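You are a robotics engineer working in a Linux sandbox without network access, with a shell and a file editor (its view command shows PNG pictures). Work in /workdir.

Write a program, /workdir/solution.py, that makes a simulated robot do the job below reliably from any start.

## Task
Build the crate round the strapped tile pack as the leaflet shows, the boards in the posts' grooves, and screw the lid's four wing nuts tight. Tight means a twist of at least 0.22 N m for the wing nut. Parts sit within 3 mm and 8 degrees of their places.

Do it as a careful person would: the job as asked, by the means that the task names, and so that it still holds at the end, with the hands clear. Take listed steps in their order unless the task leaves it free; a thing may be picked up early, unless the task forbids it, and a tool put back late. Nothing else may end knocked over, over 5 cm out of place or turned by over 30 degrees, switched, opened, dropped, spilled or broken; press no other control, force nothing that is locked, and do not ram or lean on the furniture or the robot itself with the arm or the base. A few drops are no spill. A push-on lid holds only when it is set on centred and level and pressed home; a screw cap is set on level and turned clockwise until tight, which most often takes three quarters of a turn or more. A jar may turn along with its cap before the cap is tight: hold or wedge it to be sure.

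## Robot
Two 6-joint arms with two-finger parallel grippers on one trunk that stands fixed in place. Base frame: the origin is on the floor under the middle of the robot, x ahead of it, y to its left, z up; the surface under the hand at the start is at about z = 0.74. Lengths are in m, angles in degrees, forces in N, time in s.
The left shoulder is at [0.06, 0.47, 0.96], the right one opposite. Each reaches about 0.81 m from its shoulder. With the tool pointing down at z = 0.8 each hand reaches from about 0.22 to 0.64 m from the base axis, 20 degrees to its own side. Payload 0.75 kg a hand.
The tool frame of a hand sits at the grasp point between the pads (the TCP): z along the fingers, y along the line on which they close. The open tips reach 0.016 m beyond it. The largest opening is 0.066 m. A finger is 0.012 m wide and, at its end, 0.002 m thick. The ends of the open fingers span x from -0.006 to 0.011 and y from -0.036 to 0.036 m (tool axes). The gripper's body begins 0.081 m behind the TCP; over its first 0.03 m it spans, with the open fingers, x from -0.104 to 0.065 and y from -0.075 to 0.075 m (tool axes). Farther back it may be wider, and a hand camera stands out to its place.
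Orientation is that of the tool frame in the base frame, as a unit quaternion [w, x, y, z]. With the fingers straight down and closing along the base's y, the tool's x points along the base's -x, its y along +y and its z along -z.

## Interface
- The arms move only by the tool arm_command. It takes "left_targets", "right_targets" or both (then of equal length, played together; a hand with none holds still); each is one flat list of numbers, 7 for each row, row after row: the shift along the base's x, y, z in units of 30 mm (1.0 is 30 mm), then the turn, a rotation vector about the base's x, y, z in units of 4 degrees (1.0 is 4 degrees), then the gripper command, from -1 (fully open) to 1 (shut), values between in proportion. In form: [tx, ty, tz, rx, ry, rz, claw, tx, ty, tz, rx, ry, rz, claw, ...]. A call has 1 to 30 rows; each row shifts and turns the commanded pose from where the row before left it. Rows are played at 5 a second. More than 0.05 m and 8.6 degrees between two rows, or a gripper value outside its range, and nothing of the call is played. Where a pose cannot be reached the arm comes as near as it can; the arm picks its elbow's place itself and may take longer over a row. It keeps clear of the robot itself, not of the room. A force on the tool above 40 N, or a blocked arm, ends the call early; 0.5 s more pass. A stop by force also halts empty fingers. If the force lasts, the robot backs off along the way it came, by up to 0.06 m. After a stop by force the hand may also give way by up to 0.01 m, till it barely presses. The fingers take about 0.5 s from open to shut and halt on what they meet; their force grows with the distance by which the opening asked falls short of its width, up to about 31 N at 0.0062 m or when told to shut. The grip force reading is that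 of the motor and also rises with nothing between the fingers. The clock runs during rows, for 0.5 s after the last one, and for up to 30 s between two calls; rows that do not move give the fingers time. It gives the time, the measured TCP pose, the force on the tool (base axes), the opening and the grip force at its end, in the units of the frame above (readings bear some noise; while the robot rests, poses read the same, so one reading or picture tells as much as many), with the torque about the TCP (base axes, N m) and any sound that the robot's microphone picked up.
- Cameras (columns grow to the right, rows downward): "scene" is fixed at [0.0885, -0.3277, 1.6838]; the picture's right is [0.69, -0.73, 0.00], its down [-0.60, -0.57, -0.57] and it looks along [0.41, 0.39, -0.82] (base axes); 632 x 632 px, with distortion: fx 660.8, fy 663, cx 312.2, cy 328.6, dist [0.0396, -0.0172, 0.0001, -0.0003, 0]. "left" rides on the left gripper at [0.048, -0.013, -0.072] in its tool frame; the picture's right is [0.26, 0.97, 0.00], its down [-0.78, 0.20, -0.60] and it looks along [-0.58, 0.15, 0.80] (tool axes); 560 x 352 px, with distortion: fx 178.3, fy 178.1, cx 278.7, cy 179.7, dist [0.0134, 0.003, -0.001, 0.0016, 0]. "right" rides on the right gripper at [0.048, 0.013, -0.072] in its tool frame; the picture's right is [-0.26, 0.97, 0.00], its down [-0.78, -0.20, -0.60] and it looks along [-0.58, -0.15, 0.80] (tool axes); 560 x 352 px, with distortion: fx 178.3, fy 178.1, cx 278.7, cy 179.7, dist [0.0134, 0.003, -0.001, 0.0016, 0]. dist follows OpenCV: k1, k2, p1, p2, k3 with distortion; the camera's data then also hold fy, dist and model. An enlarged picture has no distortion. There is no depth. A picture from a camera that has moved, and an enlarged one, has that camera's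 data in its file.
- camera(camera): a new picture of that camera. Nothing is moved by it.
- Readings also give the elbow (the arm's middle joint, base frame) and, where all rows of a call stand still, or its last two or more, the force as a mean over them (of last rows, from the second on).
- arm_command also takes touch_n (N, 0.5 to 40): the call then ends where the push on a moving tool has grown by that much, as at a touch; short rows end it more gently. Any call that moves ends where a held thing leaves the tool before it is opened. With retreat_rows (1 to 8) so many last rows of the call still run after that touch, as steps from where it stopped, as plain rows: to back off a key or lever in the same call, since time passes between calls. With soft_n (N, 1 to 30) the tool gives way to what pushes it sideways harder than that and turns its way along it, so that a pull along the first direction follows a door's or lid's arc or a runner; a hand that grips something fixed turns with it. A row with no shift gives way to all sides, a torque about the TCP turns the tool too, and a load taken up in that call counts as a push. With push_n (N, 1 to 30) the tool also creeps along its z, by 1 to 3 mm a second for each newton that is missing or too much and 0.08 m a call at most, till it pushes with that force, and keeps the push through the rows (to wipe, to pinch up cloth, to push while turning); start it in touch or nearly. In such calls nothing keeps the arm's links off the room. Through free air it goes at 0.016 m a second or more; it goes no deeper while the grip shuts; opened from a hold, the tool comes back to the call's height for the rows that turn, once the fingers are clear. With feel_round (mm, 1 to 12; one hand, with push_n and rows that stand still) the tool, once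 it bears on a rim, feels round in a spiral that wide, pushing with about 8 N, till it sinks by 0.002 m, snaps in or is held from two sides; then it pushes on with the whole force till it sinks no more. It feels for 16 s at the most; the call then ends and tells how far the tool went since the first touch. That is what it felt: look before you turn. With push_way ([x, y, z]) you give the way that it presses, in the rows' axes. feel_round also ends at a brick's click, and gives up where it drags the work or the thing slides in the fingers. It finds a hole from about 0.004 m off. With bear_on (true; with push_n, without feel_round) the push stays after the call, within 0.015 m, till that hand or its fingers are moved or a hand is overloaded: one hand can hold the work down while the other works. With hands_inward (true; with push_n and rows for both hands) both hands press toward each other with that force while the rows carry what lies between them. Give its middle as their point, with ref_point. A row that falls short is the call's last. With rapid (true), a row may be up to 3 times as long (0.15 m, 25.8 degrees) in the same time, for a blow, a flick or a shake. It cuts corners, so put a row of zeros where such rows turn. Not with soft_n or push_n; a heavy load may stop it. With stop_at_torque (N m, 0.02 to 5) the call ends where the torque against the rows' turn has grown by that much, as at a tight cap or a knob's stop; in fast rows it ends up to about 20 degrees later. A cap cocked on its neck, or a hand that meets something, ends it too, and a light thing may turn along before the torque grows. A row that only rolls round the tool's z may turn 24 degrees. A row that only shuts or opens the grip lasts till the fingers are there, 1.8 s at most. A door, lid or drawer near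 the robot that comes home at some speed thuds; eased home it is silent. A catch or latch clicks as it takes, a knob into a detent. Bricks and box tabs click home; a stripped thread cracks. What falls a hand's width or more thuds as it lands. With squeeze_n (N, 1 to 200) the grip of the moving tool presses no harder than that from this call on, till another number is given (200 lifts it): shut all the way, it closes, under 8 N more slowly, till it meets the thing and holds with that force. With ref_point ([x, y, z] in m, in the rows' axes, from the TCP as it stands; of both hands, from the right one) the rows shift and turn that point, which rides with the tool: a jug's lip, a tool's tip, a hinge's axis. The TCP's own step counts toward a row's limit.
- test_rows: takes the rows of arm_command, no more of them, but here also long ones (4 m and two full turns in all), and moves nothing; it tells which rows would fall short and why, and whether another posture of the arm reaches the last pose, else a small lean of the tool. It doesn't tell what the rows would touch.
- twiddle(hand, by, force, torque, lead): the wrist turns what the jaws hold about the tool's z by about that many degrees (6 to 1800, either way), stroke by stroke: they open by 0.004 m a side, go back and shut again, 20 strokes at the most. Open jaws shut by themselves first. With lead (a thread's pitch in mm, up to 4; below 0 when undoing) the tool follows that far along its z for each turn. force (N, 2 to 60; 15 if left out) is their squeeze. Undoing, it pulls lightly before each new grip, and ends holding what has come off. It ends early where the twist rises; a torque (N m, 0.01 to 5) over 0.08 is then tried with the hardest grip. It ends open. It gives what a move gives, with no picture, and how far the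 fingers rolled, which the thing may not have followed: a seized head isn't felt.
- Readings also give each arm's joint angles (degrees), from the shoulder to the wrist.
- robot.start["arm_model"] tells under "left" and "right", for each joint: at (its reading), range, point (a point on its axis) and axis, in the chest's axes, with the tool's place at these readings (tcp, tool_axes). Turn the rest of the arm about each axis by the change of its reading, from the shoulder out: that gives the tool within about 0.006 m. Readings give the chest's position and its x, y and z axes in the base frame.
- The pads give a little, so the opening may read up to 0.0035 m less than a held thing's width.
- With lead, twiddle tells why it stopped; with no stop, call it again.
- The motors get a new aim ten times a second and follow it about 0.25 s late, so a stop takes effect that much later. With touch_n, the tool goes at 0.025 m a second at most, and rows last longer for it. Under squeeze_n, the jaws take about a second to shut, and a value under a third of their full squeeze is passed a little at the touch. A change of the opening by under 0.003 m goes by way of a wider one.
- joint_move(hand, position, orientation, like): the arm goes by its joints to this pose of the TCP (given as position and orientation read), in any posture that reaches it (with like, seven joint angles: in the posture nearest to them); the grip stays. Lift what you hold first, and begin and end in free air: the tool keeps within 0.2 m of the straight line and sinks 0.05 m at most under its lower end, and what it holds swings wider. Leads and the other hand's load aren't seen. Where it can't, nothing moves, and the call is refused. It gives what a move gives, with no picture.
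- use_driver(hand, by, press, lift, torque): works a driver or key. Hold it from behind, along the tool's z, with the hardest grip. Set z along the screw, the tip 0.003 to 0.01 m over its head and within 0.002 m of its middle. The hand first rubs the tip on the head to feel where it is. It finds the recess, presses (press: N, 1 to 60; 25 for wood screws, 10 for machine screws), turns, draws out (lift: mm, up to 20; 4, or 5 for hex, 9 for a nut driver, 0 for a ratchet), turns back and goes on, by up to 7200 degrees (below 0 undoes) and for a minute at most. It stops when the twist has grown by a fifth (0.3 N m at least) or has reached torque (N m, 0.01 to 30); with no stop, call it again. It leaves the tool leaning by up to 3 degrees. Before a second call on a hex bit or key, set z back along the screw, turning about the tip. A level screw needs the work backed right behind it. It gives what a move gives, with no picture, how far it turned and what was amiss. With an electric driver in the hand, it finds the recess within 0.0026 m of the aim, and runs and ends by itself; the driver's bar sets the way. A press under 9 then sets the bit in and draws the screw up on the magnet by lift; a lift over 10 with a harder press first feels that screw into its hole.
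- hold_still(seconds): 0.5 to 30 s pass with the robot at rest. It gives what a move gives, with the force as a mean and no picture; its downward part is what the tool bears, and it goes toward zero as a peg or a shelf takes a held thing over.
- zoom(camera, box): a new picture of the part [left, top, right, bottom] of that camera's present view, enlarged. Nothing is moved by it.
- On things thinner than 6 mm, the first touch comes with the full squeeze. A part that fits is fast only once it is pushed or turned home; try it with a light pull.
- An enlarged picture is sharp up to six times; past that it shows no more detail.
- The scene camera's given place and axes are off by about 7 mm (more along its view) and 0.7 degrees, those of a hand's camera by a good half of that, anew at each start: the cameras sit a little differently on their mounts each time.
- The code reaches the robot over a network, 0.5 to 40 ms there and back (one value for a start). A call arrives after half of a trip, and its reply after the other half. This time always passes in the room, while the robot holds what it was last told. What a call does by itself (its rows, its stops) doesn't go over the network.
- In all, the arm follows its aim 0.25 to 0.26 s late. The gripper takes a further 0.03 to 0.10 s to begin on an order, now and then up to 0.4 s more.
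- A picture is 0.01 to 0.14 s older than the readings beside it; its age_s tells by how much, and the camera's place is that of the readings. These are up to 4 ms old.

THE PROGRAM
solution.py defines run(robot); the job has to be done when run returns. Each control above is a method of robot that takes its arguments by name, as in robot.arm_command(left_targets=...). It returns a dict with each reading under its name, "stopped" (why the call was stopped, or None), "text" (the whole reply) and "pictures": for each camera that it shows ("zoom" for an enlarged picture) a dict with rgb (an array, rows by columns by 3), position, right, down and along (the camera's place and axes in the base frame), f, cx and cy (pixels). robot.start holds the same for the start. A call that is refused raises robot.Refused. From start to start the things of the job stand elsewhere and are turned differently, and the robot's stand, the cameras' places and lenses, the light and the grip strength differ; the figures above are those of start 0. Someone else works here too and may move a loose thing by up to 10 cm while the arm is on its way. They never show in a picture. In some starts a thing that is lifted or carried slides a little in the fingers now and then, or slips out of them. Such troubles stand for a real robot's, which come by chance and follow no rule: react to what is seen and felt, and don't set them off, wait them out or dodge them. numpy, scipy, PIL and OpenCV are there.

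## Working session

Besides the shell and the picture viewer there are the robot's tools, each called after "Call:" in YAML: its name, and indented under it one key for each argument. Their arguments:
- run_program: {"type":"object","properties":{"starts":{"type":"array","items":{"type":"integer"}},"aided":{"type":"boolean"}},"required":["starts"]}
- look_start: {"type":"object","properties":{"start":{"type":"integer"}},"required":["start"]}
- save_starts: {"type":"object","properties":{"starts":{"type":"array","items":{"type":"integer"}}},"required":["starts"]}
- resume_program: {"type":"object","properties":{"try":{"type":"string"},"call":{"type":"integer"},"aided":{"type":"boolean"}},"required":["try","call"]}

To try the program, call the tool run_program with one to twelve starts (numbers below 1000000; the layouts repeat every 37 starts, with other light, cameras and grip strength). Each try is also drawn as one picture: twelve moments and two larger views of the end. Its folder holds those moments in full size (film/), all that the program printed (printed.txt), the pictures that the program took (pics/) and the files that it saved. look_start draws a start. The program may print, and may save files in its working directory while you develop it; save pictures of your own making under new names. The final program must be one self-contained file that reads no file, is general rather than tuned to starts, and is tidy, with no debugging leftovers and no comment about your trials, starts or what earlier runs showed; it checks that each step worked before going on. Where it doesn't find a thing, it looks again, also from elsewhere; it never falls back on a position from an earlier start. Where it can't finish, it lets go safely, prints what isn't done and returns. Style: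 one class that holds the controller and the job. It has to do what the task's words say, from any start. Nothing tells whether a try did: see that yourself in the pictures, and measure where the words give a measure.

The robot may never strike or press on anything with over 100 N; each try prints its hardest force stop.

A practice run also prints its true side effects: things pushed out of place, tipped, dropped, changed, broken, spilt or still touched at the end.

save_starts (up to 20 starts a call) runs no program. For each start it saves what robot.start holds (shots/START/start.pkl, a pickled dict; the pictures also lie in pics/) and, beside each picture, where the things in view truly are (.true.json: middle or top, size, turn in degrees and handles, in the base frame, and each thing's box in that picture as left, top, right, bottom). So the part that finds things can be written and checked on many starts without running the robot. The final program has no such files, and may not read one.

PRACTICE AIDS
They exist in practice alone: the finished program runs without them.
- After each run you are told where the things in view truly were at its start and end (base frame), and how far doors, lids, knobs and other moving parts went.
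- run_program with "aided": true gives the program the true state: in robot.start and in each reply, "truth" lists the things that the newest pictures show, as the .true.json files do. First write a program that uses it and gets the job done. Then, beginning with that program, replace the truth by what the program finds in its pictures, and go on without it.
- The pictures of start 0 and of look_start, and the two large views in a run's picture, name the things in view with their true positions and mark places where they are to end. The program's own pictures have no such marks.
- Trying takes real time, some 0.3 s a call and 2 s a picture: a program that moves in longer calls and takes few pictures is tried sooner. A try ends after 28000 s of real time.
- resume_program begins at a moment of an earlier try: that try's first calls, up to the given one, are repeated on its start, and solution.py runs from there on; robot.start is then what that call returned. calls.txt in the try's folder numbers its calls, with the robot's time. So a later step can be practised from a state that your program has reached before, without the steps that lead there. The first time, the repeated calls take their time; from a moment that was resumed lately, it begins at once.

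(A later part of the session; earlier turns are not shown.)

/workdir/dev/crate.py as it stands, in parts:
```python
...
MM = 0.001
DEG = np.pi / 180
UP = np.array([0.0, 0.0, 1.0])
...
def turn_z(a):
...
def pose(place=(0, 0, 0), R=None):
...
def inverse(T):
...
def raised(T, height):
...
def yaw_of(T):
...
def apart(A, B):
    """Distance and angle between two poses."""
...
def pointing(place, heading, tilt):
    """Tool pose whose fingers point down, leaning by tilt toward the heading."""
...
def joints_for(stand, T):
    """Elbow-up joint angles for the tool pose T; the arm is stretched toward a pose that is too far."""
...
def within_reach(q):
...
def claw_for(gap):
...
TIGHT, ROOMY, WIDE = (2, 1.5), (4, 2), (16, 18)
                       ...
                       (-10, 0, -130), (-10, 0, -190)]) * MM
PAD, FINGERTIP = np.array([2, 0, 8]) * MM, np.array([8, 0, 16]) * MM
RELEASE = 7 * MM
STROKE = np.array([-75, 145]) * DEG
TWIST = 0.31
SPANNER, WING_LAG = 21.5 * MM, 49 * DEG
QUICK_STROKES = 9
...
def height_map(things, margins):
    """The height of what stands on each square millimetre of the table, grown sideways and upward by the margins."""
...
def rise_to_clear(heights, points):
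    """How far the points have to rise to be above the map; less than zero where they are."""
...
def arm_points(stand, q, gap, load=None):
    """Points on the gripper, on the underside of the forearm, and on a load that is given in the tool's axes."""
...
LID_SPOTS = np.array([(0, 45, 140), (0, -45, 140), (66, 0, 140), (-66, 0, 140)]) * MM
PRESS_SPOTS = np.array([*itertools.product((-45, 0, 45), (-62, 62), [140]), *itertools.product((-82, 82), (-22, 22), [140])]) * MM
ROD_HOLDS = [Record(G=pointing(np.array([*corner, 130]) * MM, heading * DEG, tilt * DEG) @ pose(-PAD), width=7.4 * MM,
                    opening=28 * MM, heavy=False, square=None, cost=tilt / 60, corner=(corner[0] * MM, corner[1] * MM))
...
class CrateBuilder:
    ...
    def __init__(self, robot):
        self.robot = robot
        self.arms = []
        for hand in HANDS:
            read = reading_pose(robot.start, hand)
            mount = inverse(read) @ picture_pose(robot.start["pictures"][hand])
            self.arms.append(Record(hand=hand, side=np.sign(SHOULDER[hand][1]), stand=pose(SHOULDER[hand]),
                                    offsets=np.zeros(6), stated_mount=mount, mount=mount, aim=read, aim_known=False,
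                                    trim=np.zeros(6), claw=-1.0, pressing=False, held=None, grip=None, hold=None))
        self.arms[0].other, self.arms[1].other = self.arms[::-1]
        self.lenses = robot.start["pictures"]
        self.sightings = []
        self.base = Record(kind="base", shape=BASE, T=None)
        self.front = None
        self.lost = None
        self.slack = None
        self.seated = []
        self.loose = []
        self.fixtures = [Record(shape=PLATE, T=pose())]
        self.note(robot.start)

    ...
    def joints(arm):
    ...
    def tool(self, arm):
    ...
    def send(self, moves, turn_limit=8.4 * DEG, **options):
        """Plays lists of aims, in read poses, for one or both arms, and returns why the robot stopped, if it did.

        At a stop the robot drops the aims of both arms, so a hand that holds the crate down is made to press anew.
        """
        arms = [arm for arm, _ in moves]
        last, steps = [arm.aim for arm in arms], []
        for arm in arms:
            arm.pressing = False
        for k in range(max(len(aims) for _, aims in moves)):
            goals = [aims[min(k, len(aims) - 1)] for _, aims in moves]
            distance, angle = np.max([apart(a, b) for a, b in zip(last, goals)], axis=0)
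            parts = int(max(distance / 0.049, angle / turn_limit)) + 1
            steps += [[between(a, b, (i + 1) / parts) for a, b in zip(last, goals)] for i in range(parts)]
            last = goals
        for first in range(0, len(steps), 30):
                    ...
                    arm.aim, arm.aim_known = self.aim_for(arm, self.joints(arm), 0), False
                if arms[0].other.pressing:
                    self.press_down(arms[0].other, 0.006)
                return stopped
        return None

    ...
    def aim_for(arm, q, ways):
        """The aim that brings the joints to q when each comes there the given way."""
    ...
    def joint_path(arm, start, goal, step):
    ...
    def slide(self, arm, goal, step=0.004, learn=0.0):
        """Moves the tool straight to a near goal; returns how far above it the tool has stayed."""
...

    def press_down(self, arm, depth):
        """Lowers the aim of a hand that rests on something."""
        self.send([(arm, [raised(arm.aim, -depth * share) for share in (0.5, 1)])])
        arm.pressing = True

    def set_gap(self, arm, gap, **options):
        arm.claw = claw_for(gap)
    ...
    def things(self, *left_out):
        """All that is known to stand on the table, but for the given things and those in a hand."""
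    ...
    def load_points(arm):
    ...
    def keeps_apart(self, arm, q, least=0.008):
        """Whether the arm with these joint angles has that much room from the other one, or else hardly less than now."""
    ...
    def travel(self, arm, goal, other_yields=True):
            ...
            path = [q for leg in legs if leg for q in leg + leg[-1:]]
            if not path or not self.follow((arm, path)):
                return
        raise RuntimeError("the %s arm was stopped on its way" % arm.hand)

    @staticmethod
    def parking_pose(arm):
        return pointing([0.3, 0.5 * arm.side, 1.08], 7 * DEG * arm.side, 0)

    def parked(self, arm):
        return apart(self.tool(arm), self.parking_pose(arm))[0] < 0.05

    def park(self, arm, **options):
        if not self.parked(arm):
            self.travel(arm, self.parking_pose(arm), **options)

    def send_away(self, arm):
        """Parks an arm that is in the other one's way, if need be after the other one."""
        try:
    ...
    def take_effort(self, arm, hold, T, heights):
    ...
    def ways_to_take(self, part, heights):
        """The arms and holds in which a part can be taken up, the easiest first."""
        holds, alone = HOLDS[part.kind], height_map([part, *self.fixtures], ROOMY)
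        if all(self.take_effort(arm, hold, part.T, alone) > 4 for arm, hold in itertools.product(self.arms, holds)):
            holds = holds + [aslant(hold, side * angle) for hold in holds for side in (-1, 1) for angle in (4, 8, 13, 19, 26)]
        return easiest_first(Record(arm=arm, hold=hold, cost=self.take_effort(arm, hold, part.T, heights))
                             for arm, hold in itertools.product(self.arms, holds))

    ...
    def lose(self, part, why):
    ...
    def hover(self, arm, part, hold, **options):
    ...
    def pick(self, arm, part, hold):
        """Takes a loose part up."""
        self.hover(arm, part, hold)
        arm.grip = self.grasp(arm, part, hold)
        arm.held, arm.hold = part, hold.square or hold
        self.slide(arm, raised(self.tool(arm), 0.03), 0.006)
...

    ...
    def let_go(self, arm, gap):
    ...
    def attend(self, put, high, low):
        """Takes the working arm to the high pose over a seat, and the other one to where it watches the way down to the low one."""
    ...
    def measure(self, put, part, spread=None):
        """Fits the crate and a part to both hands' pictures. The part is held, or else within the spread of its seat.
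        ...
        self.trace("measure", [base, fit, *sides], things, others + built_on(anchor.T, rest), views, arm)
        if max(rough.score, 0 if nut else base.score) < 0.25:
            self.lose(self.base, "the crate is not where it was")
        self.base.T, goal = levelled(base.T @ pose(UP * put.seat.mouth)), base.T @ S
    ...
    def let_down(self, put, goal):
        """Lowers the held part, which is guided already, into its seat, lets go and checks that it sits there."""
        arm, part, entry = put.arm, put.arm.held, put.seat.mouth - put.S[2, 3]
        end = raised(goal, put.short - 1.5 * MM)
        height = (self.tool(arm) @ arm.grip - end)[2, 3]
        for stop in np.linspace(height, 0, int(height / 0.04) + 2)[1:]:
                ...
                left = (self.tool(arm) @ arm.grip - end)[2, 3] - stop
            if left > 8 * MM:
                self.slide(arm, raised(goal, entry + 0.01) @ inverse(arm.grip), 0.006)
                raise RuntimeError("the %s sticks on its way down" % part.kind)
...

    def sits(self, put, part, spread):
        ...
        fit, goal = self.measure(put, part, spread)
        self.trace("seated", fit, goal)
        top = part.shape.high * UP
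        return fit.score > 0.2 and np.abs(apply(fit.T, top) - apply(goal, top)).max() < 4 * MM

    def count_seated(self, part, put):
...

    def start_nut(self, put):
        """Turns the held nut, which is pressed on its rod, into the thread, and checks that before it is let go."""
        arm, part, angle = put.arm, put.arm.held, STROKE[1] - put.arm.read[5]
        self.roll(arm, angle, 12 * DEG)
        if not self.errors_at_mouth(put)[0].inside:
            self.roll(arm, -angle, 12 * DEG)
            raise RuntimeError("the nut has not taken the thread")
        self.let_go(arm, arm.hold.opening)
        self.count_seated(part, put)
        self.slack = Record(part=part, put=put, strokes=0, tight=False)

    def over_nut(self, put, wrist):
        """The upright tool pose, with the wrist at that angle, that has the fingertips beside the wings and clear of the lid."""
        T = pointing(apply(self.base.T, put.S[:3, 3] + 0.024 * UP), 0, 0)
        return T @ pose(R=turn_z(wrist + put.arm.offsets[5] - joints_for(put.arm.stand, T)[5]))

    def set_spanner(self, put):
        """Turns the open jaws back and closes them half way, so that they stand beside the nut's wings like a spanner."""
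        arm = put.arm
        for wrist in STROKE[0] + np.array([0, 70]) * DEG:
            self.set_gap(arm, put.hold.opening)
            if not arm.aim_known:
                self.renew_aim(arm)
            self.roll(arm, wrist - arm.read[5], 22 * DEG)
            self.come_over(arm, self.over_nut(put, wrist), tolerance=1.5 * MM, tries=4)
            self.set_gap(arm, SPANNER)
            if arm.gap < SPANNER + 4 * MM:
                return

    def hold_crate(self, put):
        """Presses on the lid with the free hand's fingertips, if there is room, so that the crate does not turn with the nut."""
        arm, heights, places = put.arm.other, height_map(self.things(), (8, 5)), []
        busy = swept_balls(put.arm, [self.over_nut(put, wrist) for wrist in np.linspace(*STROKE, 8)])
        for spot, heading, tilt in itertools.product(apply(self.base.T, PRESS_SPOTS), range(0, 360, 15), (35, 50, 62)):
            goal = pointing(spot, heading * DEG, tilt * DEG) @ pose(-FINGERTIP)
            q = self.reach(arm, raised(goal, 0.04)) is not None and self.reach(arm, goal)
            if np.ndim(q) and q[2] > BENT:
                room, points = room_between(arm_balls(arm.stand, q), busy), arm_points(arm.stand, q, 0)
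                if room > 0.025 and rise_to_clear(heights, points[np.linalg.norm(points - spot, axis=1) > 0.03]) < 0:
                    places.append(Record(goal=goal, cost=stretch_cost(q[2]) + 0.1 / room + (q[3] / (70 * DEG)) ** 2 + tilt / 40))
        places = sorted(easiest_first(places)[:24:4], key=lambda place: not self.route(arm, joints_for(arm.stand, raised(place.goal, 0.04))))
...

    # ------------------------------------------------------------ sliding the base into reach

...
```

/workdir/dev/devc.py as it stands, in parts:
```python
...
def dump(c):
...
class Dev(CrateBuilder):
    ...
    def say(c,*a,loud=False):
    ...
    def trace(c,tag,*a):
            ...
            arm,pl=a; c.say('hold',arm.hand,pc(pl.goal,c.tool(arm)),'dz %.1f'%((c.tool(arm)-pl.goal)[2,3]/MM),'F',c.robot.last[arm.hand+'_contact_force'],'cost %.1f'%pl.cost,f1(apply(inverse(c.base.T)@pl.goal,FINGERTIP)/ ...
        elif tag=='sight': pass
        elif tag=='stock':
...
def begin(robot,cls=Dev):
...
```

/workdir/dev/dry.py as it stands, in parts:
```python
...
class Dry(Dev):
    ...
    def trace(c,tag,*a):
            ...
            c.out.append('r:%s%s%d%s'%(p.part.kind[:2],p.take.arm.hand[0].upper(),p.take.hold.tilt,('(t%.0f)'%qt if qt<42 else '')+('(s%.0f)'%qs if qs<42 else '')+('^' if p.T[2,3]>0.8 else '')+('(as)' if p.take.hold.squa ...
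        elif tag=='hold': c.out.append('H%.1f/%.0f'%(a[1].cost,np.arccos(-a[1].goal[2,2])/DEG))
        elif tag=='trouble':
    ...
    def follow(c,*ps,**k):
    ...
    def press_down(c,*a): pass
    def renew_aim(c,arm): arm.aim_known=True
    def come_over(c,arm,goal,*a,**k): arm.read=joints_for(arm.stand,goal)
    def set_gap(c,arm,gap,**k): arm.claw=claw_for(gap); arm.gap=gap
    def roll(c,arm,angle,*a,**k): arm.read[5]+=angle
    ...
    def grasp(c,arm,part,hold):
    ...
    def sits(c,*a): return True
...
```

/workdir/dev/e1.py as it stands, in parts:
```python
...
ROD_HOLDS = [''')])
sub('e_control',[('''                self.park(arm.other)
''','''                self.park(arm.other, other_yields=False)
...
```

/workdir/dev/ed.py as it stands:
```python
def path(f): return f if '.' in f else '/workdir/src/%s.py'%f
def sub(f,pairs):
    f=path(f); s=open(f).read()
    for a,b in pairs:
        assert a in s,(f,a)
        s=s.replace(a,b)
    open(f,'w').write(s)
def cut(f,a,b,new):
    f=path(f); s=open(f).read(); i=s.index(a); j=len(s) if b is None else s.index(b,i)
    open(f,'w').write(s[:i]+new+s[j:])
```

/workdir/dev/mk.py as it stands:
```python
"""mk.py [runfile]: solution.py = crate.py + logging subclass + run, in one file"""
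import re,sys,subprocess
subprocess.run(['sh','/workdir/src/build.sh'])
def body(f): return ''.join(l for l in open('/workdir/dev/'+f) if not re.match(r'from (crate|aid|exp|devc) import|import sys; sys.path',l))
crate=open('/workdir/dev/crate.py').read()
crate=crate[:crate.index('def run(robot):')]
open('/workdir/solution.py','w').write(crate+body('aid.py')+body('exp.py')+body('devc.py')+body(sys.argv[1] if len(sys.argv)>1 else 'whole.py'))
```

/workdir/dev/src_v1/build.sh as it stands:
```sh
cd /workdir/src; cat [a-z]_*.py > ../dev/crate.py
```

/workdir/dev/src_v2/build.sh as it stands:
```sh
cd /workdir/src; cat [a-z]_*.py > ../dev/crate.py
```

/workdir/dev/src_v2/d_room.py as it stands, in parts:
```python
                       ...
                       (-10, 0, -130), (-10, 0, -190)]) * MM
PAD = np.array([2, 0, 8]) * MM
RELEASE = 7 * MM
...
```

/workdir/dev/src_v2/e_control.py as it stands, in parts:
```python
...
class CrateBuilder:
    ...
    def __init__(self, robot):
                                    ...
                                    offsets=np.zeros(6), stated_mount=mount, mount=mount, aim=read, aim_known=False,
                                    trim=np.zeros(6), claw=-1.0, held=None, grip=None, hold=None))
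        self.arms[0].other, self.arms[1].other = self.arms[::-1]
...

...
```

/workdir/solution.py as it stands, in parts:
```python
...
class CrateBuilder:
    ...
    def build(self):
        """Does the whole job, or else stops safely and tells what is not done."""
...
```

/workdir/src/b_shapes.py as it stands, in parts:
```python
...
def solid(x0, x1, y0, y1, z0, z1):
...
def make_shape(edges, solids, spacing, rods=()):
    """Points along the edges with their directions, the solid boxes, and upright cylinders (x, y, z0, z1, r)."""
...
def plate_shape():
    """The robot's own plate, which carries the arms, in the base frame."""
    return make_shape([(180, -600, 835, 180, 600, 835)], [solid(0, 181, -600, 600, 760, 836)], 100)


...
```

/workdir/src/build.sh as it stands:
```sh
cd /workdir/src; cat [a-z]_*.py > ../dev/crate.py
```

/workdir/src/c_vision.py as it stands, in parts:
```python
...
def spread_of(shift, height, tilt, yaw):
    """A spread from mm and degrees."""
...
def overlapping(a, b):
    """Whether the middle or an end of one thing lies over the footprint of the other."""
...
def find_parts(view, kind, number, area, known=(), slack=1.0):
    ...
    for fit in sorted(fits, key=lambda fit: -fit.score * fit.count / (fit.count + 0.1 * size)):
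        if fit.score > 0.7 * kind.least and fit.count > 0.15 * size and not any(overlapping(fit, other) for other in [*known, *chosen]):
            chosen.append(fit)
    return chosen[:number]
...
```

```bash
cd /workdir/runs; grep -n "stopped" 047_start5/log.txt | cut -c1-120 | head -14; sed -n '/PLAN pack/,/^23[0-9] /p' 047_start5/log.txt | grep -v stopped | cut -c1-160 | head -30; echo; grep -n "TROUBLE" 045_start23/log.txt | cut -c1-140; for r in 04[4-7]*; do echo -n "$r:$(grep -c 'passed its limit' $r/log.txt) "; done
```

```text
96:210 293s stopped stopped in row 9 (left hand): the force on the tool passed its limit at 40 N (the readings are from 
97:212 296s stopped stopped in row 8 (left hand): the force on the tool passed its limit at 40 N (the readings are from 
98:214 299s stopped stopped in row 10 (left hand): the force on the tool passed its limit at 40 N (the readings are from
99:216 302s stopped stopped in row 11 (left hand): the force on the tool passed its limit at 40 N (the readings are from
100:218 305s stopped stopped in row 9 (left hand): the force on the tool passed its limit at 40 N (the readings are from
101:218 305s TROUBLE the left arm was stopped on its way ['<lambda>', 'fill_seat', 'approach', 'attend', 'travel']
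102:220 308s stopped stopped in row 8 (left hand): the force on the tool passed its limit at 40 N (the readings are from
103:222 311s stopped stopped in row 8 (left hand): the force on the tool passed its limit at 40 N (the readings are from
104:224 314s stopped stopped in row 9 (left hand): the force on the tool passed its limit at 40 N (the readings are from
105:226 317s stopped stopped in row 9 (left hand): the force on the tool passed its limit at 40 N (the readings are from
106:228 321s stopped stopped in row 9 (left hand): the force on the tool passed its limit at 40 N (the readings are from
107:228 321s TROUBLE the left arm was stopped on its way ['empty_hands', 'set_down', 'travel']
108:230 323s stopped stopped in row 8 (left hand): the force on the tool passed its limit at 40 N (the readings are from
195 267s PLAN pack left tilt 30 [ 0.  0. 28.] from [669.2 379.8] short 0 cost 7.1
198 274s refit pack [0.2 0.1 3.1][-0.4 -0.2 -0.2] 0.68/0.53/267
199 276s   over [[ 1.3  1.  -1.6]] [0.1 0.3 0.2]
200 278s   over [[-0.3  0.3 -1. ]] [ 0.2 -0.5  0. ]
201 278s refit pack [-1.7 -0.6  0.7][-0.2  0.4  0.3] 0.70/0.58/271
202 280s grasp [-0.5 -0.4 -0.4]
203 281s shut 23.9
205 283s grip left [ 2.6 -0.4  0.3][-0.3 -1.2  0.1] 0.60/0.57/327
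239 337s PLAN pack left tilt 30 [ 0.  0. 28.] from [541.1 124.2] short 0 cost 5.3
241 338s refit pack [-1.9 -0.4  0.7][-0.1  0.8  0.3] 0.69/0.63/233
243 341s   over [[-0.3 -0.  -4.4]] [-0.1 -0.1 -0.1]
244 343s   over [[ 0.4 -0.1 -0.2]] [0.1 0.  0.3]
245 343s refit pack [-0.1  0.9 -0. ][ 0.4  0.3 -0.2] 0.68/0.55/281
246 345s grasp [0.3 0.1 0.8]
247 346s shut 23.8
249 348s grip left [ 3.3  0.5 -0.1][ 0.2 -1.8  0.1] 0.64/0.46/330
256 363s grip left [-0.4  0.4 -0. ][0.2 0.3 0.2] 0.68/0.53/326
259 363s measure [0.8 0.1 0.6][0.2 0.1 0.1] 0.62/1992 | [-0.1 -0.1 -0. ][-0.1  0.   0.2] 0.60/1312 cam [0. 0. 0.][0. 0. 0.]
259 363s align [[-3.9 -3.3  9. ] [-3.9 -3.6  6.5]]
260 365s   over [[ 0.4 -3.1  4.8] [ 0.5 -3.2  6. ]] [ 0.3  0.7 -0.1]
261 367s   over [[-0.7 -0.2  0.6] [-0.9 -0.2  0.6]] [-0.   0.  -0.1]
262 369s   over [[-0.4  1.7 -0.5] [-0.3  1.7 -1. ]] [-0.3 -0.3  0.2]
263 370s   over [[-0.   0.1 -0.1] [ 0.   0.1 -0.2]] [ 0.1 -0.  -0. ]
264 370s grip left [-0.1 -0.3  0.1][-0.2  0.   0.2] 0.68/0.54/325
267 370s measure [1.  0.2 0.5][0.1 0.2 0.2] 0.63/2008 | [ 0.1 -0.3 -0.1][-0.2 -0.1  0.2] 0.63/1313 cam [0. 0. 0.][0. 0. 0.]
267 370s align [[ 0.4 -0.6  5.3] [ 0.4 -0.6  5.1]]
269 373s grip left [-0.2 -0.6  0.1][-0.4  0.1  0. ] 0.71/0.56/303
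272 373s measure [1.5 0.  0.6][0.1 0.1 0.2] 0.63/1960 | [ 0.1 -0.6 -0.1][-0.4 -0.   0.1] 0.64/1248 cam [0. 0. 0.][0. 0. 0.]
272 373s align [[-0.1  0.5 -5.9] [-0.1  0.3 -5.8]]
273 374s down [ 0.4 -0.5  1.7]

256:499 657s TROUBLE the left arm was stopped on its way ['<lambda>', 'fill_seat', 'approach', 'attend', 'travel']
260:505 664s TROUBLE the left arm was stopped on its way ['empty_hands', 'set_down', 'travel']
348:642 842s TROUBLE the right arm has met something ['<lambda>', 'fill_seat', 'within_grasp', 'relay', 'pick', 'grasp', 'come_over']
354:649 853s TROUBLE the right arm has met something ['<lambda>', 'fill_seat', 'within_grasp', 'relay', 'pick', 'grasp', 'come_over']
360:656 863s TROUBLE the right arm has met something ['<lambda>', 'fill_seat', 'within_grasp', 'relay', 'pick', 'grasp', 'come_over']
411:729 969s TROUBLE the short board is not where it was ['<lambda>', 'fill_seat', 'within_grasp', 'relay', 'pick', 'grasp', 'refit', 'lose'
425:749 1004s TROUBLE the right arm was stopped on its way ['<lambda>', 'fill_seat', 'within_grasp', 'relay', 'set_down', 'travel']
442:778 1058s TROUBLE the short board is not where it was ['<lambda>', 'fill_seat', 'pick', 'grasp', 'refit', 'lose']
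465:917 1216s TROUBLE not all parts are to be seen: short board ['search', 'survey']
483:1049 1364s TROUBLE not all parts are to be seen: short board ['search', 'survey']
044_start18:0 044_start19:0 044_start21:0 044_start22:0 044_start23:1 044_start24:0 044_start27:0 044_start28:0 045_start21:1 045_start22:0 045_start23:10 045_start31:0 046_start23: 047_start0:0 047_start10:0 047_start16:1 047_start2:0 047_start21:0 047_start23:0 047_start33:0 047_start34:0 047_start35:0 047_start36:0 047_start5:11 047_start8:27 grep: 046_start23/log.txt: No such file or directory
```

```bash
cd /workdir; cp -r src src_047; cd dev; python3 - <<'E'
from ed import *
sub('b_shapes',[('''    """The robot's own plate, which carries the arms, in the base frame."""
    return make_shape([(180, -600, 835, 180, 600, 835)], [solid(0, 181, -600, 600, 760, 836)], 100)''',
'''    """The robot's own plate and the feet of the arms on it, with the room that the robot keeps round them, in the base frame."""
    feet = [(60, y, 836, 960, 105) for y in (-470, 470)]
    return make_shape([(180, -600, 835, 180, 600, 835)], [solid(0, 181, -600, 600, 760, 836)], 100, feet)''')])
sub('c_vision',[('''        if fit.score > 0.7 * kind.least and fit.count > 0.15 * size and not any(overlapping(fit, other) for other in [*known, *chosen]):
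''','''        if (fit.score > 0.7 * kind.least and fit.count > min(0.15 * size, 150)
                and not any(overlapping(fit, other) for other in [*known, *chosen])):
''')])
sub('d_room',[('PAD, FINGERTIP = np.array([2, 0, 8]) * MM, np.array([8, 0, 16]) * MM','PAD = np.array([2, 0, 8]) * MM'),
('''STROKE = np.array([-75, 145]) * DEG
TWIST = 0.31
''','''STROKE_END = 145 * DEG
TWIST = 0.32
'''),
('''PRESS_SPOTS = np.array([*itertools.product((-45, 0, 45), (-62, 62), [140]), *itertools.product((-82, 82), (-22, 22), [140])]) * MM
''','')])
sub('e_control',[('claw=-1.0, pressing=False, held','claw=-1.0, held'),
('''        """Plays lists of aims, in read poses, for one or both arms, and returns why the robot stopped, if it did.

        At a stop the robot drops the aims of both arms, so a hand that holds the crate down is made to press anew.
        """
''','''        """Plays lists of aims, in read poses, for one or both arms, and returns why the robot stopped, if it did.

        At a stop the robot drops the aims of both arms.
        """
'''),
('''        for arm in arms:
            arm.pressing = False
''',''),
('''                if arms[0].other.pressing:
                    self.press_down(arms[0].other, 0.006)
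''',''),
('''    def press_down(self, arm, depth):
        """Lowers the aim of a hand that rests on something."""
        self.send([(arm, [raised(arm.aim, -depth * share) for share in (0.5, 1)])])
        arm.pressing = True

''',''),
('''            if not path or not self.follow((arm, path)):
                return
        raise RuntimeError("the %s arm was stopped on its way" % arm.hand)
''','''            if not path or not self.follow((arm, path)):
                return
            if end[2] - self.joints(arm)[2] > 10 * DEG:
                self.tuck_in(arm)
        raise RuntimeError("the %s arm was stopped on its way" % arm.hand)

    def tuck_in(self, arm):
        """Bends a stretched arm one joint at a time, since friction in shoulder and elbow at once reads as a great force."""
        heights = height_map(self.things(), WIDE)
        for change in np.array([(0, -8, 0, 0, 8, 0), (0, 0, 12, 0, -12, 0)]) * DEG:
            if not arm.aim_known:
                self.renew_aim(arm)
            q = self.joints(arm) + change
            points = arm_points(arm.stand, q, arm.gap, self.load_points(arm))
            if within_reach(q) and self.keeps_apart(arm, q) and rise_to_clear(heights, points) < 0.01:
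                self.follow((arm, self.joint_path(arm, self.joints(arm), q, 0.012)), learn=0)
''')])
sub('g_handle',[('''        if max(rough.score, 0 if nut else base.score) < 0.25:
''','''        if sides[0].score < 0.62 * near[0].score if nut else max(rough.score, base.score) < 0.25:
'''),
('''        self.trace("seated", fit, goal)
        top = part.shape.high * UP
''','''        self.trace("seated", fit, goal)
        top, part.score = part.shape.high * UP, fit.score
'''),
('''        """Lowers the held part, which is guided already, into its seat, lets go and checks that it sits there."""
        arm, part, entry = put.arm, put.arm.held, put.seat.mouth - put.S[2, 3]
        end = raised(goal, put.short - 1.5 * MM)
''','''        """Lowers the held part, which is guided already, as far as the hand can follow it, lets go and checks that it sits."""
        arm, part, entry = put.arm, put.arm.held, put.seat.mouth - put.S[2, 3]
        hand = arm_points(arm.stand, joints_for(arm.stand, goal @ inverse(arm.grip)), arm.hold.width + RELEASE)
        short = np.clip(rise_to_clear(height_map(self.things(), TIGHT), hand), 0, entry - 0.012) if put.seat.fall else 0
        end = raised(goal, short - 1.5 * MM)
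'''),
('''            if left > 8 * MM:
                self.slide(arm, raised(goal, entry''','''            if left > 8 * MM and put.seat.fall:
                break
            if left > 8 * MM:
                self.slide(arm, raised(goal, entry'''),
])
cut('h_job','    def start_nut','    # ------------------------------------------------------------ sliding the base','''    def start_nut(self, put):
        """Turns the held nut, which is pressed on its rod, into the thread and lets it go."""
        arm, part = put.arm, put.arm.held
        self.roll(arm, STROKE_END - arm.read[5], 12 * DEG)
        self.count_seated(part, put)
        part.seat = pose(put.S[:3, 3], turn_z(yaw_of(inverse(self.base.T) @ self.tool(arm) @ arm.grip)))
        self.slack = Record(part=part, put=put, strokes=0, idle=[0.07], tight=False)
        self.let_go(arm, arm.hold.opening)

    def over_nut(self, nut, lead=0.0, latest=30 * DEG):
        """The upright tool pose that has the fingertips beside the wings, clear of the lid, and turned past them by the lead.

        Of the two such poses it is the one with the wrist less than half a turn before the latest angle.
        """
        S = self.base.T @ nut.part.seat
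        T = pointing(S[:3, 3] + 0.024 * UP, yaw_of(S) - lead, 0)
        return T if latest - np.pi <= joints_for(nut.put.arm.stand, T)[5] < latest else T @ pose(R=turn_z(np.pi))

    def set_spanner(self, nut, lead, latest, shift=0.0):
        """Turns the open jaws back and closes them half way, so that they stand beside the nut's wings like a spanner.

        Returns the wrist's angle at which they will meet the wings.
        """
        arm = nut.put.arm
        for _ in range(3):
            goal = self.over_nut(nut, lead, latest) @ pose([shift, 0, 0])
            q = joints_for(arm.stand, goal)
            self.set_gap(arm, nut.put.hold.opening)
            if not arm.aim_known:
                self.renew_aim(arm)
            self.roll(arm, q[5] - self.joints(arm)[5], 22 * DEG)
            self.come_over(arm, goal, tolerance=1.5 * MM, tries=4)
            self.send([(arm, [self.aim_for(arm, q, 0)])])
            self.set_gap(arm, SPANNER)
            if arm.gap < SPANNER + 4 * MM:
                return q[5] - lead + WING_LAG
            nut.part.seat = nut.part.seat @ pose(R=turn_z(60 * DEG))
        raise RuntimeError("the jaws do not get beside the nut's wings")

    def note_wings(self, nut, contact):
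        """Keeps track of the wings, which the spanner has pushed ahead since the wrist's angle of contact."""
        nut.part.seat = nut.part.seat @ pose(R=turn_z(min(0, contact - self.joints(nut.put.arm)[5])))

    def pull_tight(self, nut):
        """Turns a nut on in small steps; returns whether the twist has got well over what is asked.

        A twist that stays a little lower counts too, since the whole crate then turns on the table.
        """
        arm, twists = nut.put.arm, np.zeros(1)
        contact = self.set_spanner(nut, 28 * DEG, 70 * DEG, -PAD[0])
        while twists[-2:].mean() < TWIST and (twists > 0.17).sum() < 16 and len(twists) < (45 if twists.max() > 0.1 else 25):
            self.roll(arm, 2 * DEG)
            self.trace("stroke", arm, nut.put, None)
            twists = np.append(twists, arm.twist - np.median(nut.idle))
        self.note_wings(nut, contact)
        self.trace("pull", twists)
        return twists[-2:].mean() >= TWIST or np.median(twists[-7:]) > TWIST - 0.07

    def run_down(self, nut):
        """Turns a nut stroke by stroke, slowly toward the end, and pulls it tight where the twist rises."""
        arm, pulls = nut.put.arm, 0
        for _ in range(max(14 - nut.strokes, 6)):
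            contact = self.set_spanner(nut, 9 * DEG, 30 * DEG)
            nut.strokes += 1
            step, torque = (16 * DEG, 0.2) if nut.strokes <= QUICK_STROKES else (3.7 * DEG, 0.14)
            stopped = self.roll(arm, STROKE_END - arm.read[5], step, stop_at_torque=torque)
            self.trace("stroke", arm, nut.put, stopped)
            self.note_wings(nut, contact)
            if not stopped and arm.twist < np.median(nut.idle) + 0.15:
                nut.idle.append(arm.twist)
                continue
            if self.pull_tight(nut):
                return
            pulls += 1
            if pulls == 2:
                break
        raise RuntimeError("the nut does not get tight")

    def tighten(self, nut):
        """Tightens a nut that has been started on its rod, and checks that it is down on the lid."""
        put, arm, spread = nut.put, nut.put.arm, spread_of(1, 3, 0.5, 12)
        if nut.strokes or apart(self.tool(arm), self.over_nut(nut))[0] > 0.025:
            arm.claw = claw_for(put.hold.opening)
            self.attend(put, *(raised(self.over_nut(nut), height) for height in (0.035, 0)))
            if self.measure(put, nut.part, spread)[0].score < 0.12 and nut.strokes > 18:
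                self.slack = None
                self.lose(nut.part, "the nut is not on its rod")
        if not nut.tight:
            self.run_down(nut)
            nut.tight = True
            self.set_gap(arm, put.hold.opening)
            self.slide(arm, raised(self.tool(arm), 0.035), 0.008)
        nut.tight = self.sits(put, nut.part, spread) or nut.strokes > QUICK_STROKES
        if not nut.tight:
            raise RuntimeError("the nut is not down on the lid")
        nut.part.place, self.slack = put.seat, None

''')
s=open('devc.py').read()
i=s.index("        elif tag=='hold':"); j=s.index("        elif tag=='sight'")
s=s[:i]+"        elif tag=='pull': c.say('pull',' '.join('%.0f'%(100*t) for t in a[0][1:]))\n"+s[j:]
open('devc.py','w').write(s)
E
sed -n 40,60p ../src/b_shapes.py; grep -n "rods" ../src/c_vision.py; cat dry.py
```

```text
    length = np.linalg.norm(span, axis=1)
    counts = np.maximum(1, np.round(length / (spacing * MM))).astype(int)
    index = np.repeat(np.arange(len(edges)), counts)
    share = np.concatenate([(np.arange(n) + 0.5) / n for n in counts])
    return measured(edges[index, :3] + span[index] * share[:, None], (span / length[:, None])[index],
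                    np.array(solids, float) * MM, np.array(rods, float).reshape(-1, 5) * MM)


def joined(things):
    """One shape from things that stand square to each other; the first one gives the rods."""
    boxes = [apply(thing.T, thing.shape.solids.reshape(-1, 2, 3)) for thing in things]
    return measured(np.vstack([apply(thing.T, thing.shape.points) for thing in things]),
                    np.vstack([thing.shape.tangents @ thing.T[:3, :3].T for thing in things]),
                    np.vstack([np.c_[box.min(1), box.max(1)] for box in boxes]), things[0].shape.rods)


def base_shape():
    edges = (prism(rectangle(-100, 100, -80, 80), 16.5, 27.9) + prism(rectangle(-58.5, 58.5, -21, 21), 28, 43.8)
             + prism(rectangle(-50.7, 50.7, -13.1, 13.1), 28, 43.8))
    solids, rods = [solid(-100, 100, -80, 80, 16.5, 27.9)], []
    for a in (-1, 1):
36:    for x, y, z0, z1, radius in shape.rods:
from t_st import *
class Dry(Dev):
    pics=False
    def trace(c,tag,*a):
        if tag=='plan':
            p=a[0]; T=c.base.T@p.put.S@p.put.hold.G; e=p.put.seat.mouth-p.put.S[2,3]+p.put.seat.hover
            q=joints_for(p.put.arm.stand,raised(T,e))[2]/DEG; qt=joints_for(p.take.arm.stand,raised(p.part.T@p.take.hold.G,0.045))[2]/DEG
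            c.out.append('%s%s%d%s'%(p.part.kind[:2],p.put.arm.hand[0].upper(),p.put.hold.tilt,('(q%.0f)'%q if q<42 else '')+('(t%.0f)'%qt if qt<42 else '')+('(as)' if p.take.hold.square else '')))
        elif tag=='relay':
            p=a[0]; qt=joints_for(p.take.arm.stand,raised(p.part.T@p.take.hold.G,0.045))[2]/DEG; qs=joints_for(p.take.arm.stand,raised(p.T@(p.take.hold.square or p.take.hold).G,0.045))[2]/DEG
            c.out.append('r:%s%s%d%s'%(p.part.kind[:2],p.take.arm.hand[0].upper(),p.take.hold.tilt,('(t%.0f)'%qt if qt<42 else '')+('(s%.0f)'%qs if qs<42 else '')+('^' if p.T[2,3]>0.8 else '')+('(as)' if p.take.hold.square else '')))
        elif tag=='hold': c.out.append('H%.1f/%.0f'%(a[1].cost,np.arccos(-a[1].goal[2,2])/DEG))
        elif tag=='trouble':
            import traceback; c.out.append('TROUBLE[%s %s]'%(a[0],[f.name for f in traceback.extract_tb(a[0].__traceback__)][2:]))
    def follow(c,*ps,**k):
        for a,p in ps:
            if len(ps)==1: c.minroom=min([c.minroom]+[room_between(arm_balls(a.stand,q),arm_balls(a.other.stand,c.joints(a.other))) for q in p])
            if len(p)>2: c.minq=min(c.minq,min(q[2] for q in p)/DEG)
            a.read=p[-1]-a.offsets; a.gap=(1-a.claw)*0.033 if a.claw<1 else a.gap
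    def press_down(c,*a): pass
    def renew_aim(c,arm): arm.aim_known=True
    def come_over(c,arm,goal,*a,**k): arm.read=joints_for(arm.stand,goal)
    def set_gap(c,arm,gap,**k): arm.claw=claw_for(gap); arm.gap=gap
    def roll(c,arm,angle,*a,**k): arm.read[5]+=angle
    def refit(c,arm,part): pass
    def check_grip(c,arm): pass
    def grasp(c,arm,part,hold):
        arm.read=joints_for(arm.stand,part.T@hold.G); arm.gap=hold.width; arm.claw=1; return inverse((hold.square or hold).G)
    def enter(c,put):
        goal=c.base.T@put.S; put.arm.read=joints_for(put.arm.stand,raised(goal,put.seat.mouth-put.S[2,3]-0.003)@put.hold.G); return goal
    def errors_at_mouth(c,put): return Record(inside=True),None
    def sits(c,*a): return True
    def run_down(c,nut): nut.put.arm.read=joints_for(nut.put.arm.stand,c.over_nut(nut.put,0))
    def prepare(c):
        for a in c.arms: a.read=joints_for(a.stand,c.parking_pose(a))
    def survey(c): pass
    def find_front(c): pass
def one(s):
    c=make(s); c.__class__=Dry; c.out=[]; c.minq=99; c.minroom=1; rng=np.random.default_rng(s+int(os.environ.get('SEED',0)))
    for k,r in (('lid',0.13),('post',0.05),('short board',0.07),('nut',0.05)):
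      while c.missing(k):
        T=on_table(rng.uniform(c.front+0.04,0.66),rng.uniform(-0.52,-0.02),rng.uniform(0,6))
        if np.hypot(*(T[:2,3]-SHOULDER['right'][:2]))<0.68 and looked_up(room_map(c.things(),c.front),T[:3,3])>r: c.loose.append(Record(kind=k,shape=KINDS[k].shape,T=T))
    if not c.all_found(): return '%d incomplete %s'%(s,[k for k in HOLDS if c.missing(k)])
    t=time.time(); c.build(); return '%d n%d minq %.0f room %.0f %.0fs '%(s,len(c.seated),c.minq,c.minroom/MM,time.time()-t)+' '.join(c.out)
if __name__=='__main__':
    import multiprocessing as mp
    with mp.Pool(2) as p:
        for o in p.imap(one,map(int,sys.argv[1:])): print(o,flush=True)
```

```bash
cd /workdir/dev; python3 - <<'E'
from ed import *
sub('e_control',[('''        self.loose = []
        self.fixtures''','''        self.loose = []
        self.mishaps = []
        self.fixtures''')])
sub('g_handle',[('''        """The arms and holds in which a part can be taken up, the easiest first."""
''','''        """The arms and holds in which a part can be taken up, the easiest first; those like one that failed come late."""
        def shunned(arm, hold):
            return 3 * sum(way.part is part and way.arm is arm and apart(way.hold.G, hold.G)[1] < 25 * DEG for way in self.mishaps)

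'''),
('''cost=self.take_effort(arm, hold, part.T, heights))
                             for arm, hold in itertools.product(self.arms, holds))''','''cost=self.take_effort(arm, hold, part.T, heights) + shunned(arm, hold))
                             for arm, hold in itertools.product(self.arms, holds))'''),
('''        self.hover(arm, part, hold)
        arm.grip = self.grasp(arm, part, hold)
''','''        self.mishaps.append(Record(part=part, arm=arm, hold=hold))
        self.hover(arm, part, hold)
        arm.grip = self.grasp(arm, part, hold)
        self.mishaps.pop()
''')])
sub('dry.py',[("c.over_nut(nut.put,0)","c.over_nut(nut)"),("    def press_down(c,*a): pass\n","")])
E
sh ../src/build.sh; cd ../runs; python3 - <<'E'
import glob,re,numpy as np
for f in sorted(glob.glob('04[3-7]*/log.txt')):
    on=False; S=[]; lid=None; k=None
    for l in open(f):
        if 'PLAN' in l or 'RELAY' in l: on='PLAN nut' in l; k='PLAN lid' in l
        if k and ' seated [' in l: lid=float(l.split()[-1])
        if on and ' measure ' in l:
            s=re.findall(r'(\d\.\d\d)/\d+',l)
            if len(s)==3: S.append(float(s[2]))
    if S and lid: print(f[:12],lid,(np.sort(S)[:4]/lid).round(2),end=' | ')
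E
cd ../dev; OMP_NUM_THREADS=1 timeout 550 python3 dry.py $(seq 0 36) | cut -c1-260
```

```text
044_start18/ 0.64 [0.92 0.94 0.94 0.94] | 044_start19/ 0.68 [0.87 0.88 0.9  0.9 ] | 044_start21/ 0.67 [0.96 0.97 0.97 0.97] | 044_start22/ 0.68 [0.04 0.9  0.9  0.9 ] | 044_start24/ 0.64 [0.91 0.91 0.94 0.94] | 044_start27/ 0.64 [0.84 0.86 0.86 0.88] | 044_start28/ 0.64 [0.91 0.91 0.92 0.94] | 045_start21/ 0.68 [0.22 0.91 0.97 0.97] | 045_start22/ 0.69 [0.88 0.9  0.9  0.9 ] | 045_start31/ 0.64 [0.88 0.89 0.89 0.91] | 047_start0/l 0.7 [0.3  0.84 0.9  0.9 ] | 047_start10/ 0.66 [0.94 0.95 0.95 1.  ] | 047_start16/ 0.71 [0.07 0.44 0.54 0.82] | 047_start2/l 0.68 [0.74 0.75 0.76 0.76] | 047_start21/ 0.66 [0.3  0.94 1.   1.  ] | 047_start23/ 0.64 [0.06 0.94 0.94 0.95] | 047_start34/ 0.69 [0.32 0.51 0.59 1.01] | 047_start35/ 0.64 [0.92 0.92 0.94 0.95] | 047_start36/ 0.74 [0.81 0.82 0.86 0.86] | 047_start8/l 0.64 [0.92 0.92 0.94 0.94] | 0 n18 minq 42 room 14 14s r:poL0 paL0 poL0 poL0 poL0 poL20 shL10 shL20 loL0 loL0 r:shR0 shL0 shL-10 loL0 loL30(t42) liR-30 r:nuR0 nuL0 r:nuR0 nuL0 r:nuR0 nuL0 r:nuR0 nuL0
1 n18 minq 39 room 9 13s paL0 poL0 poL0 poL0 poL10 shL10 r:shR0 shL0 loL0 loL0 r:shR0 shL0 r:shR0 shL0 loL0 loL0 liR50(q39) r:nuR0 nuL0 r:nuR0 nuL0 r:nuR0 nuL0 r:nuR0 nuL0
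2 n18 minq 40 room 7 14s r:poL0 r:poL0 paL10 poL0 poL0 poL0 poL30 shR0 r:shR20 shL10 loL0 loL0 shR0 r:shR20 shL10 loL0 loL10 liR10 nuR0 nuR0 r:nuR0^ nuL0 r:nuR10^ nuL0
3 n18 minq 42 room 14 13s r:nuR0 r:poL0 paL20 poL0 poL0 poL30 r:poL50 poR10 shR0 r:shR20 shL10 loL0 loL-10 shR0 r:shR20 shL10 loL0 loL10 liR10(as) nuR0 nuR0 r:nuR0^ nuL0 r:nuR10^ nuL0
4 n18 minq 42 room 25 15s r:poL0 r:poL20 paL0 poL0 poL0 poL10 poL30 r:shR0 shL0 r:shR0 shL0 loL0 loL0 r:shR0 shL0 r:shR0 shL0 loL0 loL0(as) liR40 r:nuR20^ nuL0 r:nuR20^ nuL0 r:nuR20^ nuL0 r:nuR20^ nuL0
5 n18 minq 41 room 9 15s r:poL0 r:nuR0 paL30 poL0 poL0 poL20 r:poL30 poR20 shR0 r:shR-50 shL0 loL0 loL-20 shR0 r:shR20(s41) shL20(t41) loL30(t41) loL10(as) liR10 nuR0 nuR0 r:nuR0^ nuL0 r:nuR0^ nuL0
6 n18 minq 40 room 10 12s paL10 poL0 poL10 r:poL20 poL10 poL40(t40) shR0 shR10 loL0 loL-20(q41) shR0 shR10 loL0 loL30 liR20(t42) nuR0 nuR0 nuR0 r:nuR0^ nuL0
7 n18 minq 40 room 9 13s r:poL0 paL20 poL0 poL0 poL20 r:poL20 poR20 shR0 r:shR30 shL10 loL0 loL-10 shR0 r:shR-20(s39) shL10 loL0 loL10 liR10 nuR0 nuR0 r:nuR10^ nuL0 r:nuR20^ nuL0
8 n18 minq 35 room 12 17s paL0 poL0 poL0 poL0 r:poL30 poL0 r:shR0 shL0 r:shR0 shL0 loL0 loL0 r:shR0 shL0 r:shR0 shL0 loL0 loL0(as) r:liR0 liL30 r:nuR0 nuL0 r:nuR0 nuL0 r:nuR0 nuL0 r:nuR0 nuL0
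9 n18 minq 40 room 14 14s r:poR0 r:shR0 paL10 poL0 poR0 poL0 poL30 shR0 shR10 loL0 loL-20(q41) shR0 shR10 loL0 loL30 liR0 nuR0 nuR0 nuR0 r:nuR10^ nuL0
10 n18 minq 37 room 12 12s paL20 poL0 poL0 poL-20 r:poL20 poR20(t42) shR0 shR30 loL0 loL-10 shR0 shR-20(q41) loL0 loL10 liR10 nuR0 nuR0 nuR0(q40) r:nuR10^ nuL0
11 n18 minq 42 room 20 13s r:shR0 paL10 poL0 poL0 poL20 r:poL50 poR0 shR0 r:shR-30 shL0 loL0 loL0 shR0 r:shR20 shL10 loL0 loL0 liR10 nuR0 nuR0 r:nuR0^ nuL0 r:nuR0^ nuL0
12 n18 minq 41 room 13 15s r:shR0 paL10 poL0 poL0 poL10 r:poL20 poR10 shR0 r:shR20 shL0 loL0 loL0 shR0 r:shR20 shL0 loL0 loL0 liR0 nuR0 nuR0 r:nuR0^ nuL0 r:nuR0^ nuL0
13 n18 minq 42 room 16 13s r:shR0 paL10 poL0 poL0 poL0 r:poL30 poR10 shR0 shR10 loL0 loL-10 shR0 shR10 loL0 loL10 liR0 nuR0 nuR0 r:nuR10^ nuL0 r:nuR10^ nuL0
14 n18 minq 42 room 15 14s paL0 poL0 poL0 poL0 poL0 shL10 shL20 loL0 loL0 shR20 r:shR0 shL0 loL0 loL0 liR30 nuR0 r:nuR0 nuL0 r:nuR20^ nuL0 r:nuR-30^ nuL0
15 n18 minq 42 room 19 12s paL10 poL0 poL0 poL10 r:poL30 poR20 shR0 shR10 loL0 loL-30 shR0 shR10 loL0 loL30 liR0 nuR0 nuR0 nuR0 r:nuR0^ nuL0
16 n18 minq 42 room 17 15s r:nuL0 paL0 poL0 poL0 poL0 poL0 r:shR0 shL0 r:shR0 shL0 loL0 loL0 r:shR0 shL0 r:shR0 shL0 loL0 loL0 r:liR0 liL30 nuL0 r:nuR0 nuL0 r:nuR0 nuL0 r:nuR30^ nuL0
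17 n18 minq 42 room 9 14s r:nuR10 paL20 poR0 poL0 poL0 r:poL0 poR0 shR0 r:shR0 shL0 loL0 loL-20 shR0 r:shR0 shL0 loL0 loL20 liR0 nuR0 nuR0 r:nuR20^ nuL0 r:nuR30^ nuL0
18 n18 minq 42 room 14 14s paL20 poL0 poL0 poL20 poL30 shR0 r:shR10 shL10 loL0 loL-10 shR0 r:shR10 shL10 loL0 loL10 liR0 nuR0 nuR0 r:nuR0^ nuL0 r:nuR0^ nuL0
19 n18 minq 41 room 11 13s r:poL0 paL20 poL0 poL0 poL10(q41) r:poL30 poR0 shR0 r:shR0 shL0 loL0 loL-10 shR0 r:shR20 shL10 loL0 loL10 liR0 nuR0 nuR0 r:nuR0^ nuL0 r:nuR0^ nuL0
20 n18 minq 40 room 17 12s r:poL0 paL20 poL0 poL0 poL10 r:poL40(t41) poR10 shR0 shR10 loL0 loL-30 shR0 shR10 loL0 loL30 liR10 nuR0 nuR0 nuR0 r:nuR0^ nuL0
21 n18 minq 42 room 13 12s r:poL0 r:poR0 r:shR0 paL10 poL0 poL0 poL0 poR10 shR0 shR20 loL0(t42) loL-10 shR0 shR20 loL20 loL30 liR10 nuR0 nuR0 r:nuR0^ nuL0 r:nuR10^ nuL0
22 n18 minq 37 room 33 14s paL20 poL0 poL0 poL20 r:poL50(s41) poR10 shR0 shR40(q41) loL0 loL-20 shR0 shR40(q41) loL20 loL20(as) liR10 nuR0 nuR0 r:nuR0^ nuL0 r:nuR0^ nuL0
23 n18 minq 42 room 17 14s paL0 poL0 poL0 poL0 r:poR0 poL0 shL10 r:shR0 shL0 loL0 loL0 r:shR0 shL0 r:shR0 shL0 loL0 loL0 r:liR0 liL30 r:nuR0 nuL0 r:nuR0 nuL0 r:nuR10 nuL0 r:nuR10 nuL0
24 n18 minq 42 room 8 12s paL20 poL0 poL0 poL10 r:poL20 poR20 shR0 r:shR20 shL10 loL0 loL-10 shR0 r:shR40 shL20 loL0 loL10 liR10 nuR0 nuR0 r:nuR0^ nuL0 r:nuR20^ nuL0
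25 n18 minq 37 room 26 13s r:nuR0 paL20 poL0 poL10 poL30 r:poL40(as) poR20 shR0 shR40(q42) loL0 loL-20 shR0 shR40(q39) loL0 loL20 liR20(as) nuR0 nuR0 r:nuR0^ nuL0 r:nuR0^ nuL0
26 n18 minq 40 room 10 12s r:poL0 r:poL0 r:nuR0 paL20 poL0 poL0 poL30 r:poL10 poR20 shR0 shR10 loL0 loL-10 shR0 shR10 loL0 loL20 liR0 nuR0 nuR0 nuR0 r:nuR10^ nuL0
27 n18 minq 40 room 20 11s paL20 poL0 poL10 poL10 poR10 shR0 shR10 loL0 loL-20 shR0 shR10 loL0 loL20 liR0 nuR0 nuR0 r:nuR10 nuR0 r:nuR30^ nuL0
28 n18 minq 42 room 14 13s r:poL0 paL20 poL0 poL0 poL10 r:poL-20 poR0 shR0 r:shR20 shL10 loL0 loL-10 shR0 r:shR20 shL10 loL0 loL10 liR0 nuR0 nuR0 r:nuR0^ nuL0 r:nuR0^ nuL0
29 n18 minq 42 room 15 14s r:nuR0 r:paL0 paR10 poL10 r:poL0 poR0 r:poL0 poR0 poR-20 shR0 shR0 r:loL0 loR0 r:loL0 loR0 shR0 shR10 r:loL0 loR0 r:loL0 loR0 liR0 nuR0 nuR0 nuR0 r:nuR20 nuR0
30 n18 minq 40 room 11 14s r:poL0 r:poL0 paL20 poL0 poL0 poL20 r:poL20 poR20 shR0 shR40 loL0 loL-20 shR0 shR40 loL30 loL30(as) liR0 nuR0 nuR0 r:nuR0^ nuL0 r:nuR20^ nuL0
31 n18 minq 42 room 19 15s r:poL0 r:poR0 paL20 poR0 poL0 poL0 poL30 shR0 r:shR10 shL10 loL0 loL-10 shR0 r:shR10 shL10 loL0 loL10 liR10 nuR0 nuR0 r:nuR0^ nuL0 r:nuR0^ nuL0
32 n18 minq 42 room 10 15s r:nuR0 r:poR0 r:poL0 paL20 poL0 poL0 poR0 r:poL20 poR20 shR0 r:shR30 shL10 loL-20 loL-30 shR0 r:shR30 shL10 loL30(as) loL40(as) liR10 nuR0 nuR0 r:nuR0^ nuL0 r:nuR0^ nuL0
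33 n18 minq 42 room 13 14s r:poR0 r:poL0 r:shR0 paL10 poR0 poL0 poL0 poL10 shR0 r:shR20 shL0 loL0 loL0 shR0 r:shR20 shL0 loL0 loL0 liR0 nuR0 nuR0 r:nuR-10^ nuL0 r:nuR10^ nuL0
34 n18 minq 42 room 13 13s r:poL0 r:poL0 r:shR0 paL10 poL0 poL0 poL10 poL30 shR0 r:shR-30 shL10 loL0 loL-10 shR0 r:shR30 shL10 loL0 loL10 liR10 nuR0 nuR0 r:nuR10^ nuL0 r:nuR10^ nuL0
35 n18 minq 41 room 7 12s r:nuL10 paL10 poL0 poL0 poL0 r:poL20 poR0 shR0 r:shR0 shL20 loL0 loL0(q41) shR0 r:shR0 shL20 loL0 loL10 liR10 nuL0 nuR0 r:nuR10 nuR0 r:nuR30^ nuL0
36 n18 minq 33 room 31 13s r:poL0 paL30 poL0 poL10 poL30 r:poL50 poR20 shR0 shR40(q38) loL-10 loL-30 shR0 shR40(q42) loL10(as) loL30(as) liR20 nuR0 nuR0 r:nuR-30^ nuL0 r:nuR20^ nuL0
```

```bash
cd /workdir/dev; sed -i 's/0.62 \* near\[0\].score/0.65 * near[0].score/' ../src/g_handle.py; cat > verify.py <<'E'
import sys; sys.path.insert(0,'/workdir/dev')
from devc import *
class Ver(Dev):
    nuts=[]
    def tighten(c,nut):
        if not any(n is nut for n in Ver.nuts): Ver.nuts.append(nut)
        return super().tighten(nut)
    def stand_clear(c):
        todo,Ver.nuts=Ver.nuts,[]
        for nut in todo[:2]:
            put,arm=nut.put,nut.put.arm; c.say('VERIFY')
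            arm.claw=claw_for(put.hold.opening)
            c.attend(put,*(raised(c.over_nut(nut),h) for h in (0.035,0)))
            c.measure(put,nut.part,spread_of(1,3,0.5,12)); c.pull_tight(nut)
            c.set_gap(arm,put.hold.opening); c.slide(arm,raised(c.tool(arm),0.035),0.008); c.sits(put,nut.part,spread_of(1,3,0.5,12))
        super().stand_clear()
def run(robot):
    c=begin(robot,Ver); t=time.process_time(); Ver.nuts=[]
    try: c.build()
    finally:
        dump(c); c.say('seated',len(c.seated),'cpu %.0f'%(time.process_time()-t),loud=True)
E
python3 mk.py verify.py; python3 -c "import ast;ast.parse(open('/workdir/solution.py').read())"
```

```text
(no output)
```

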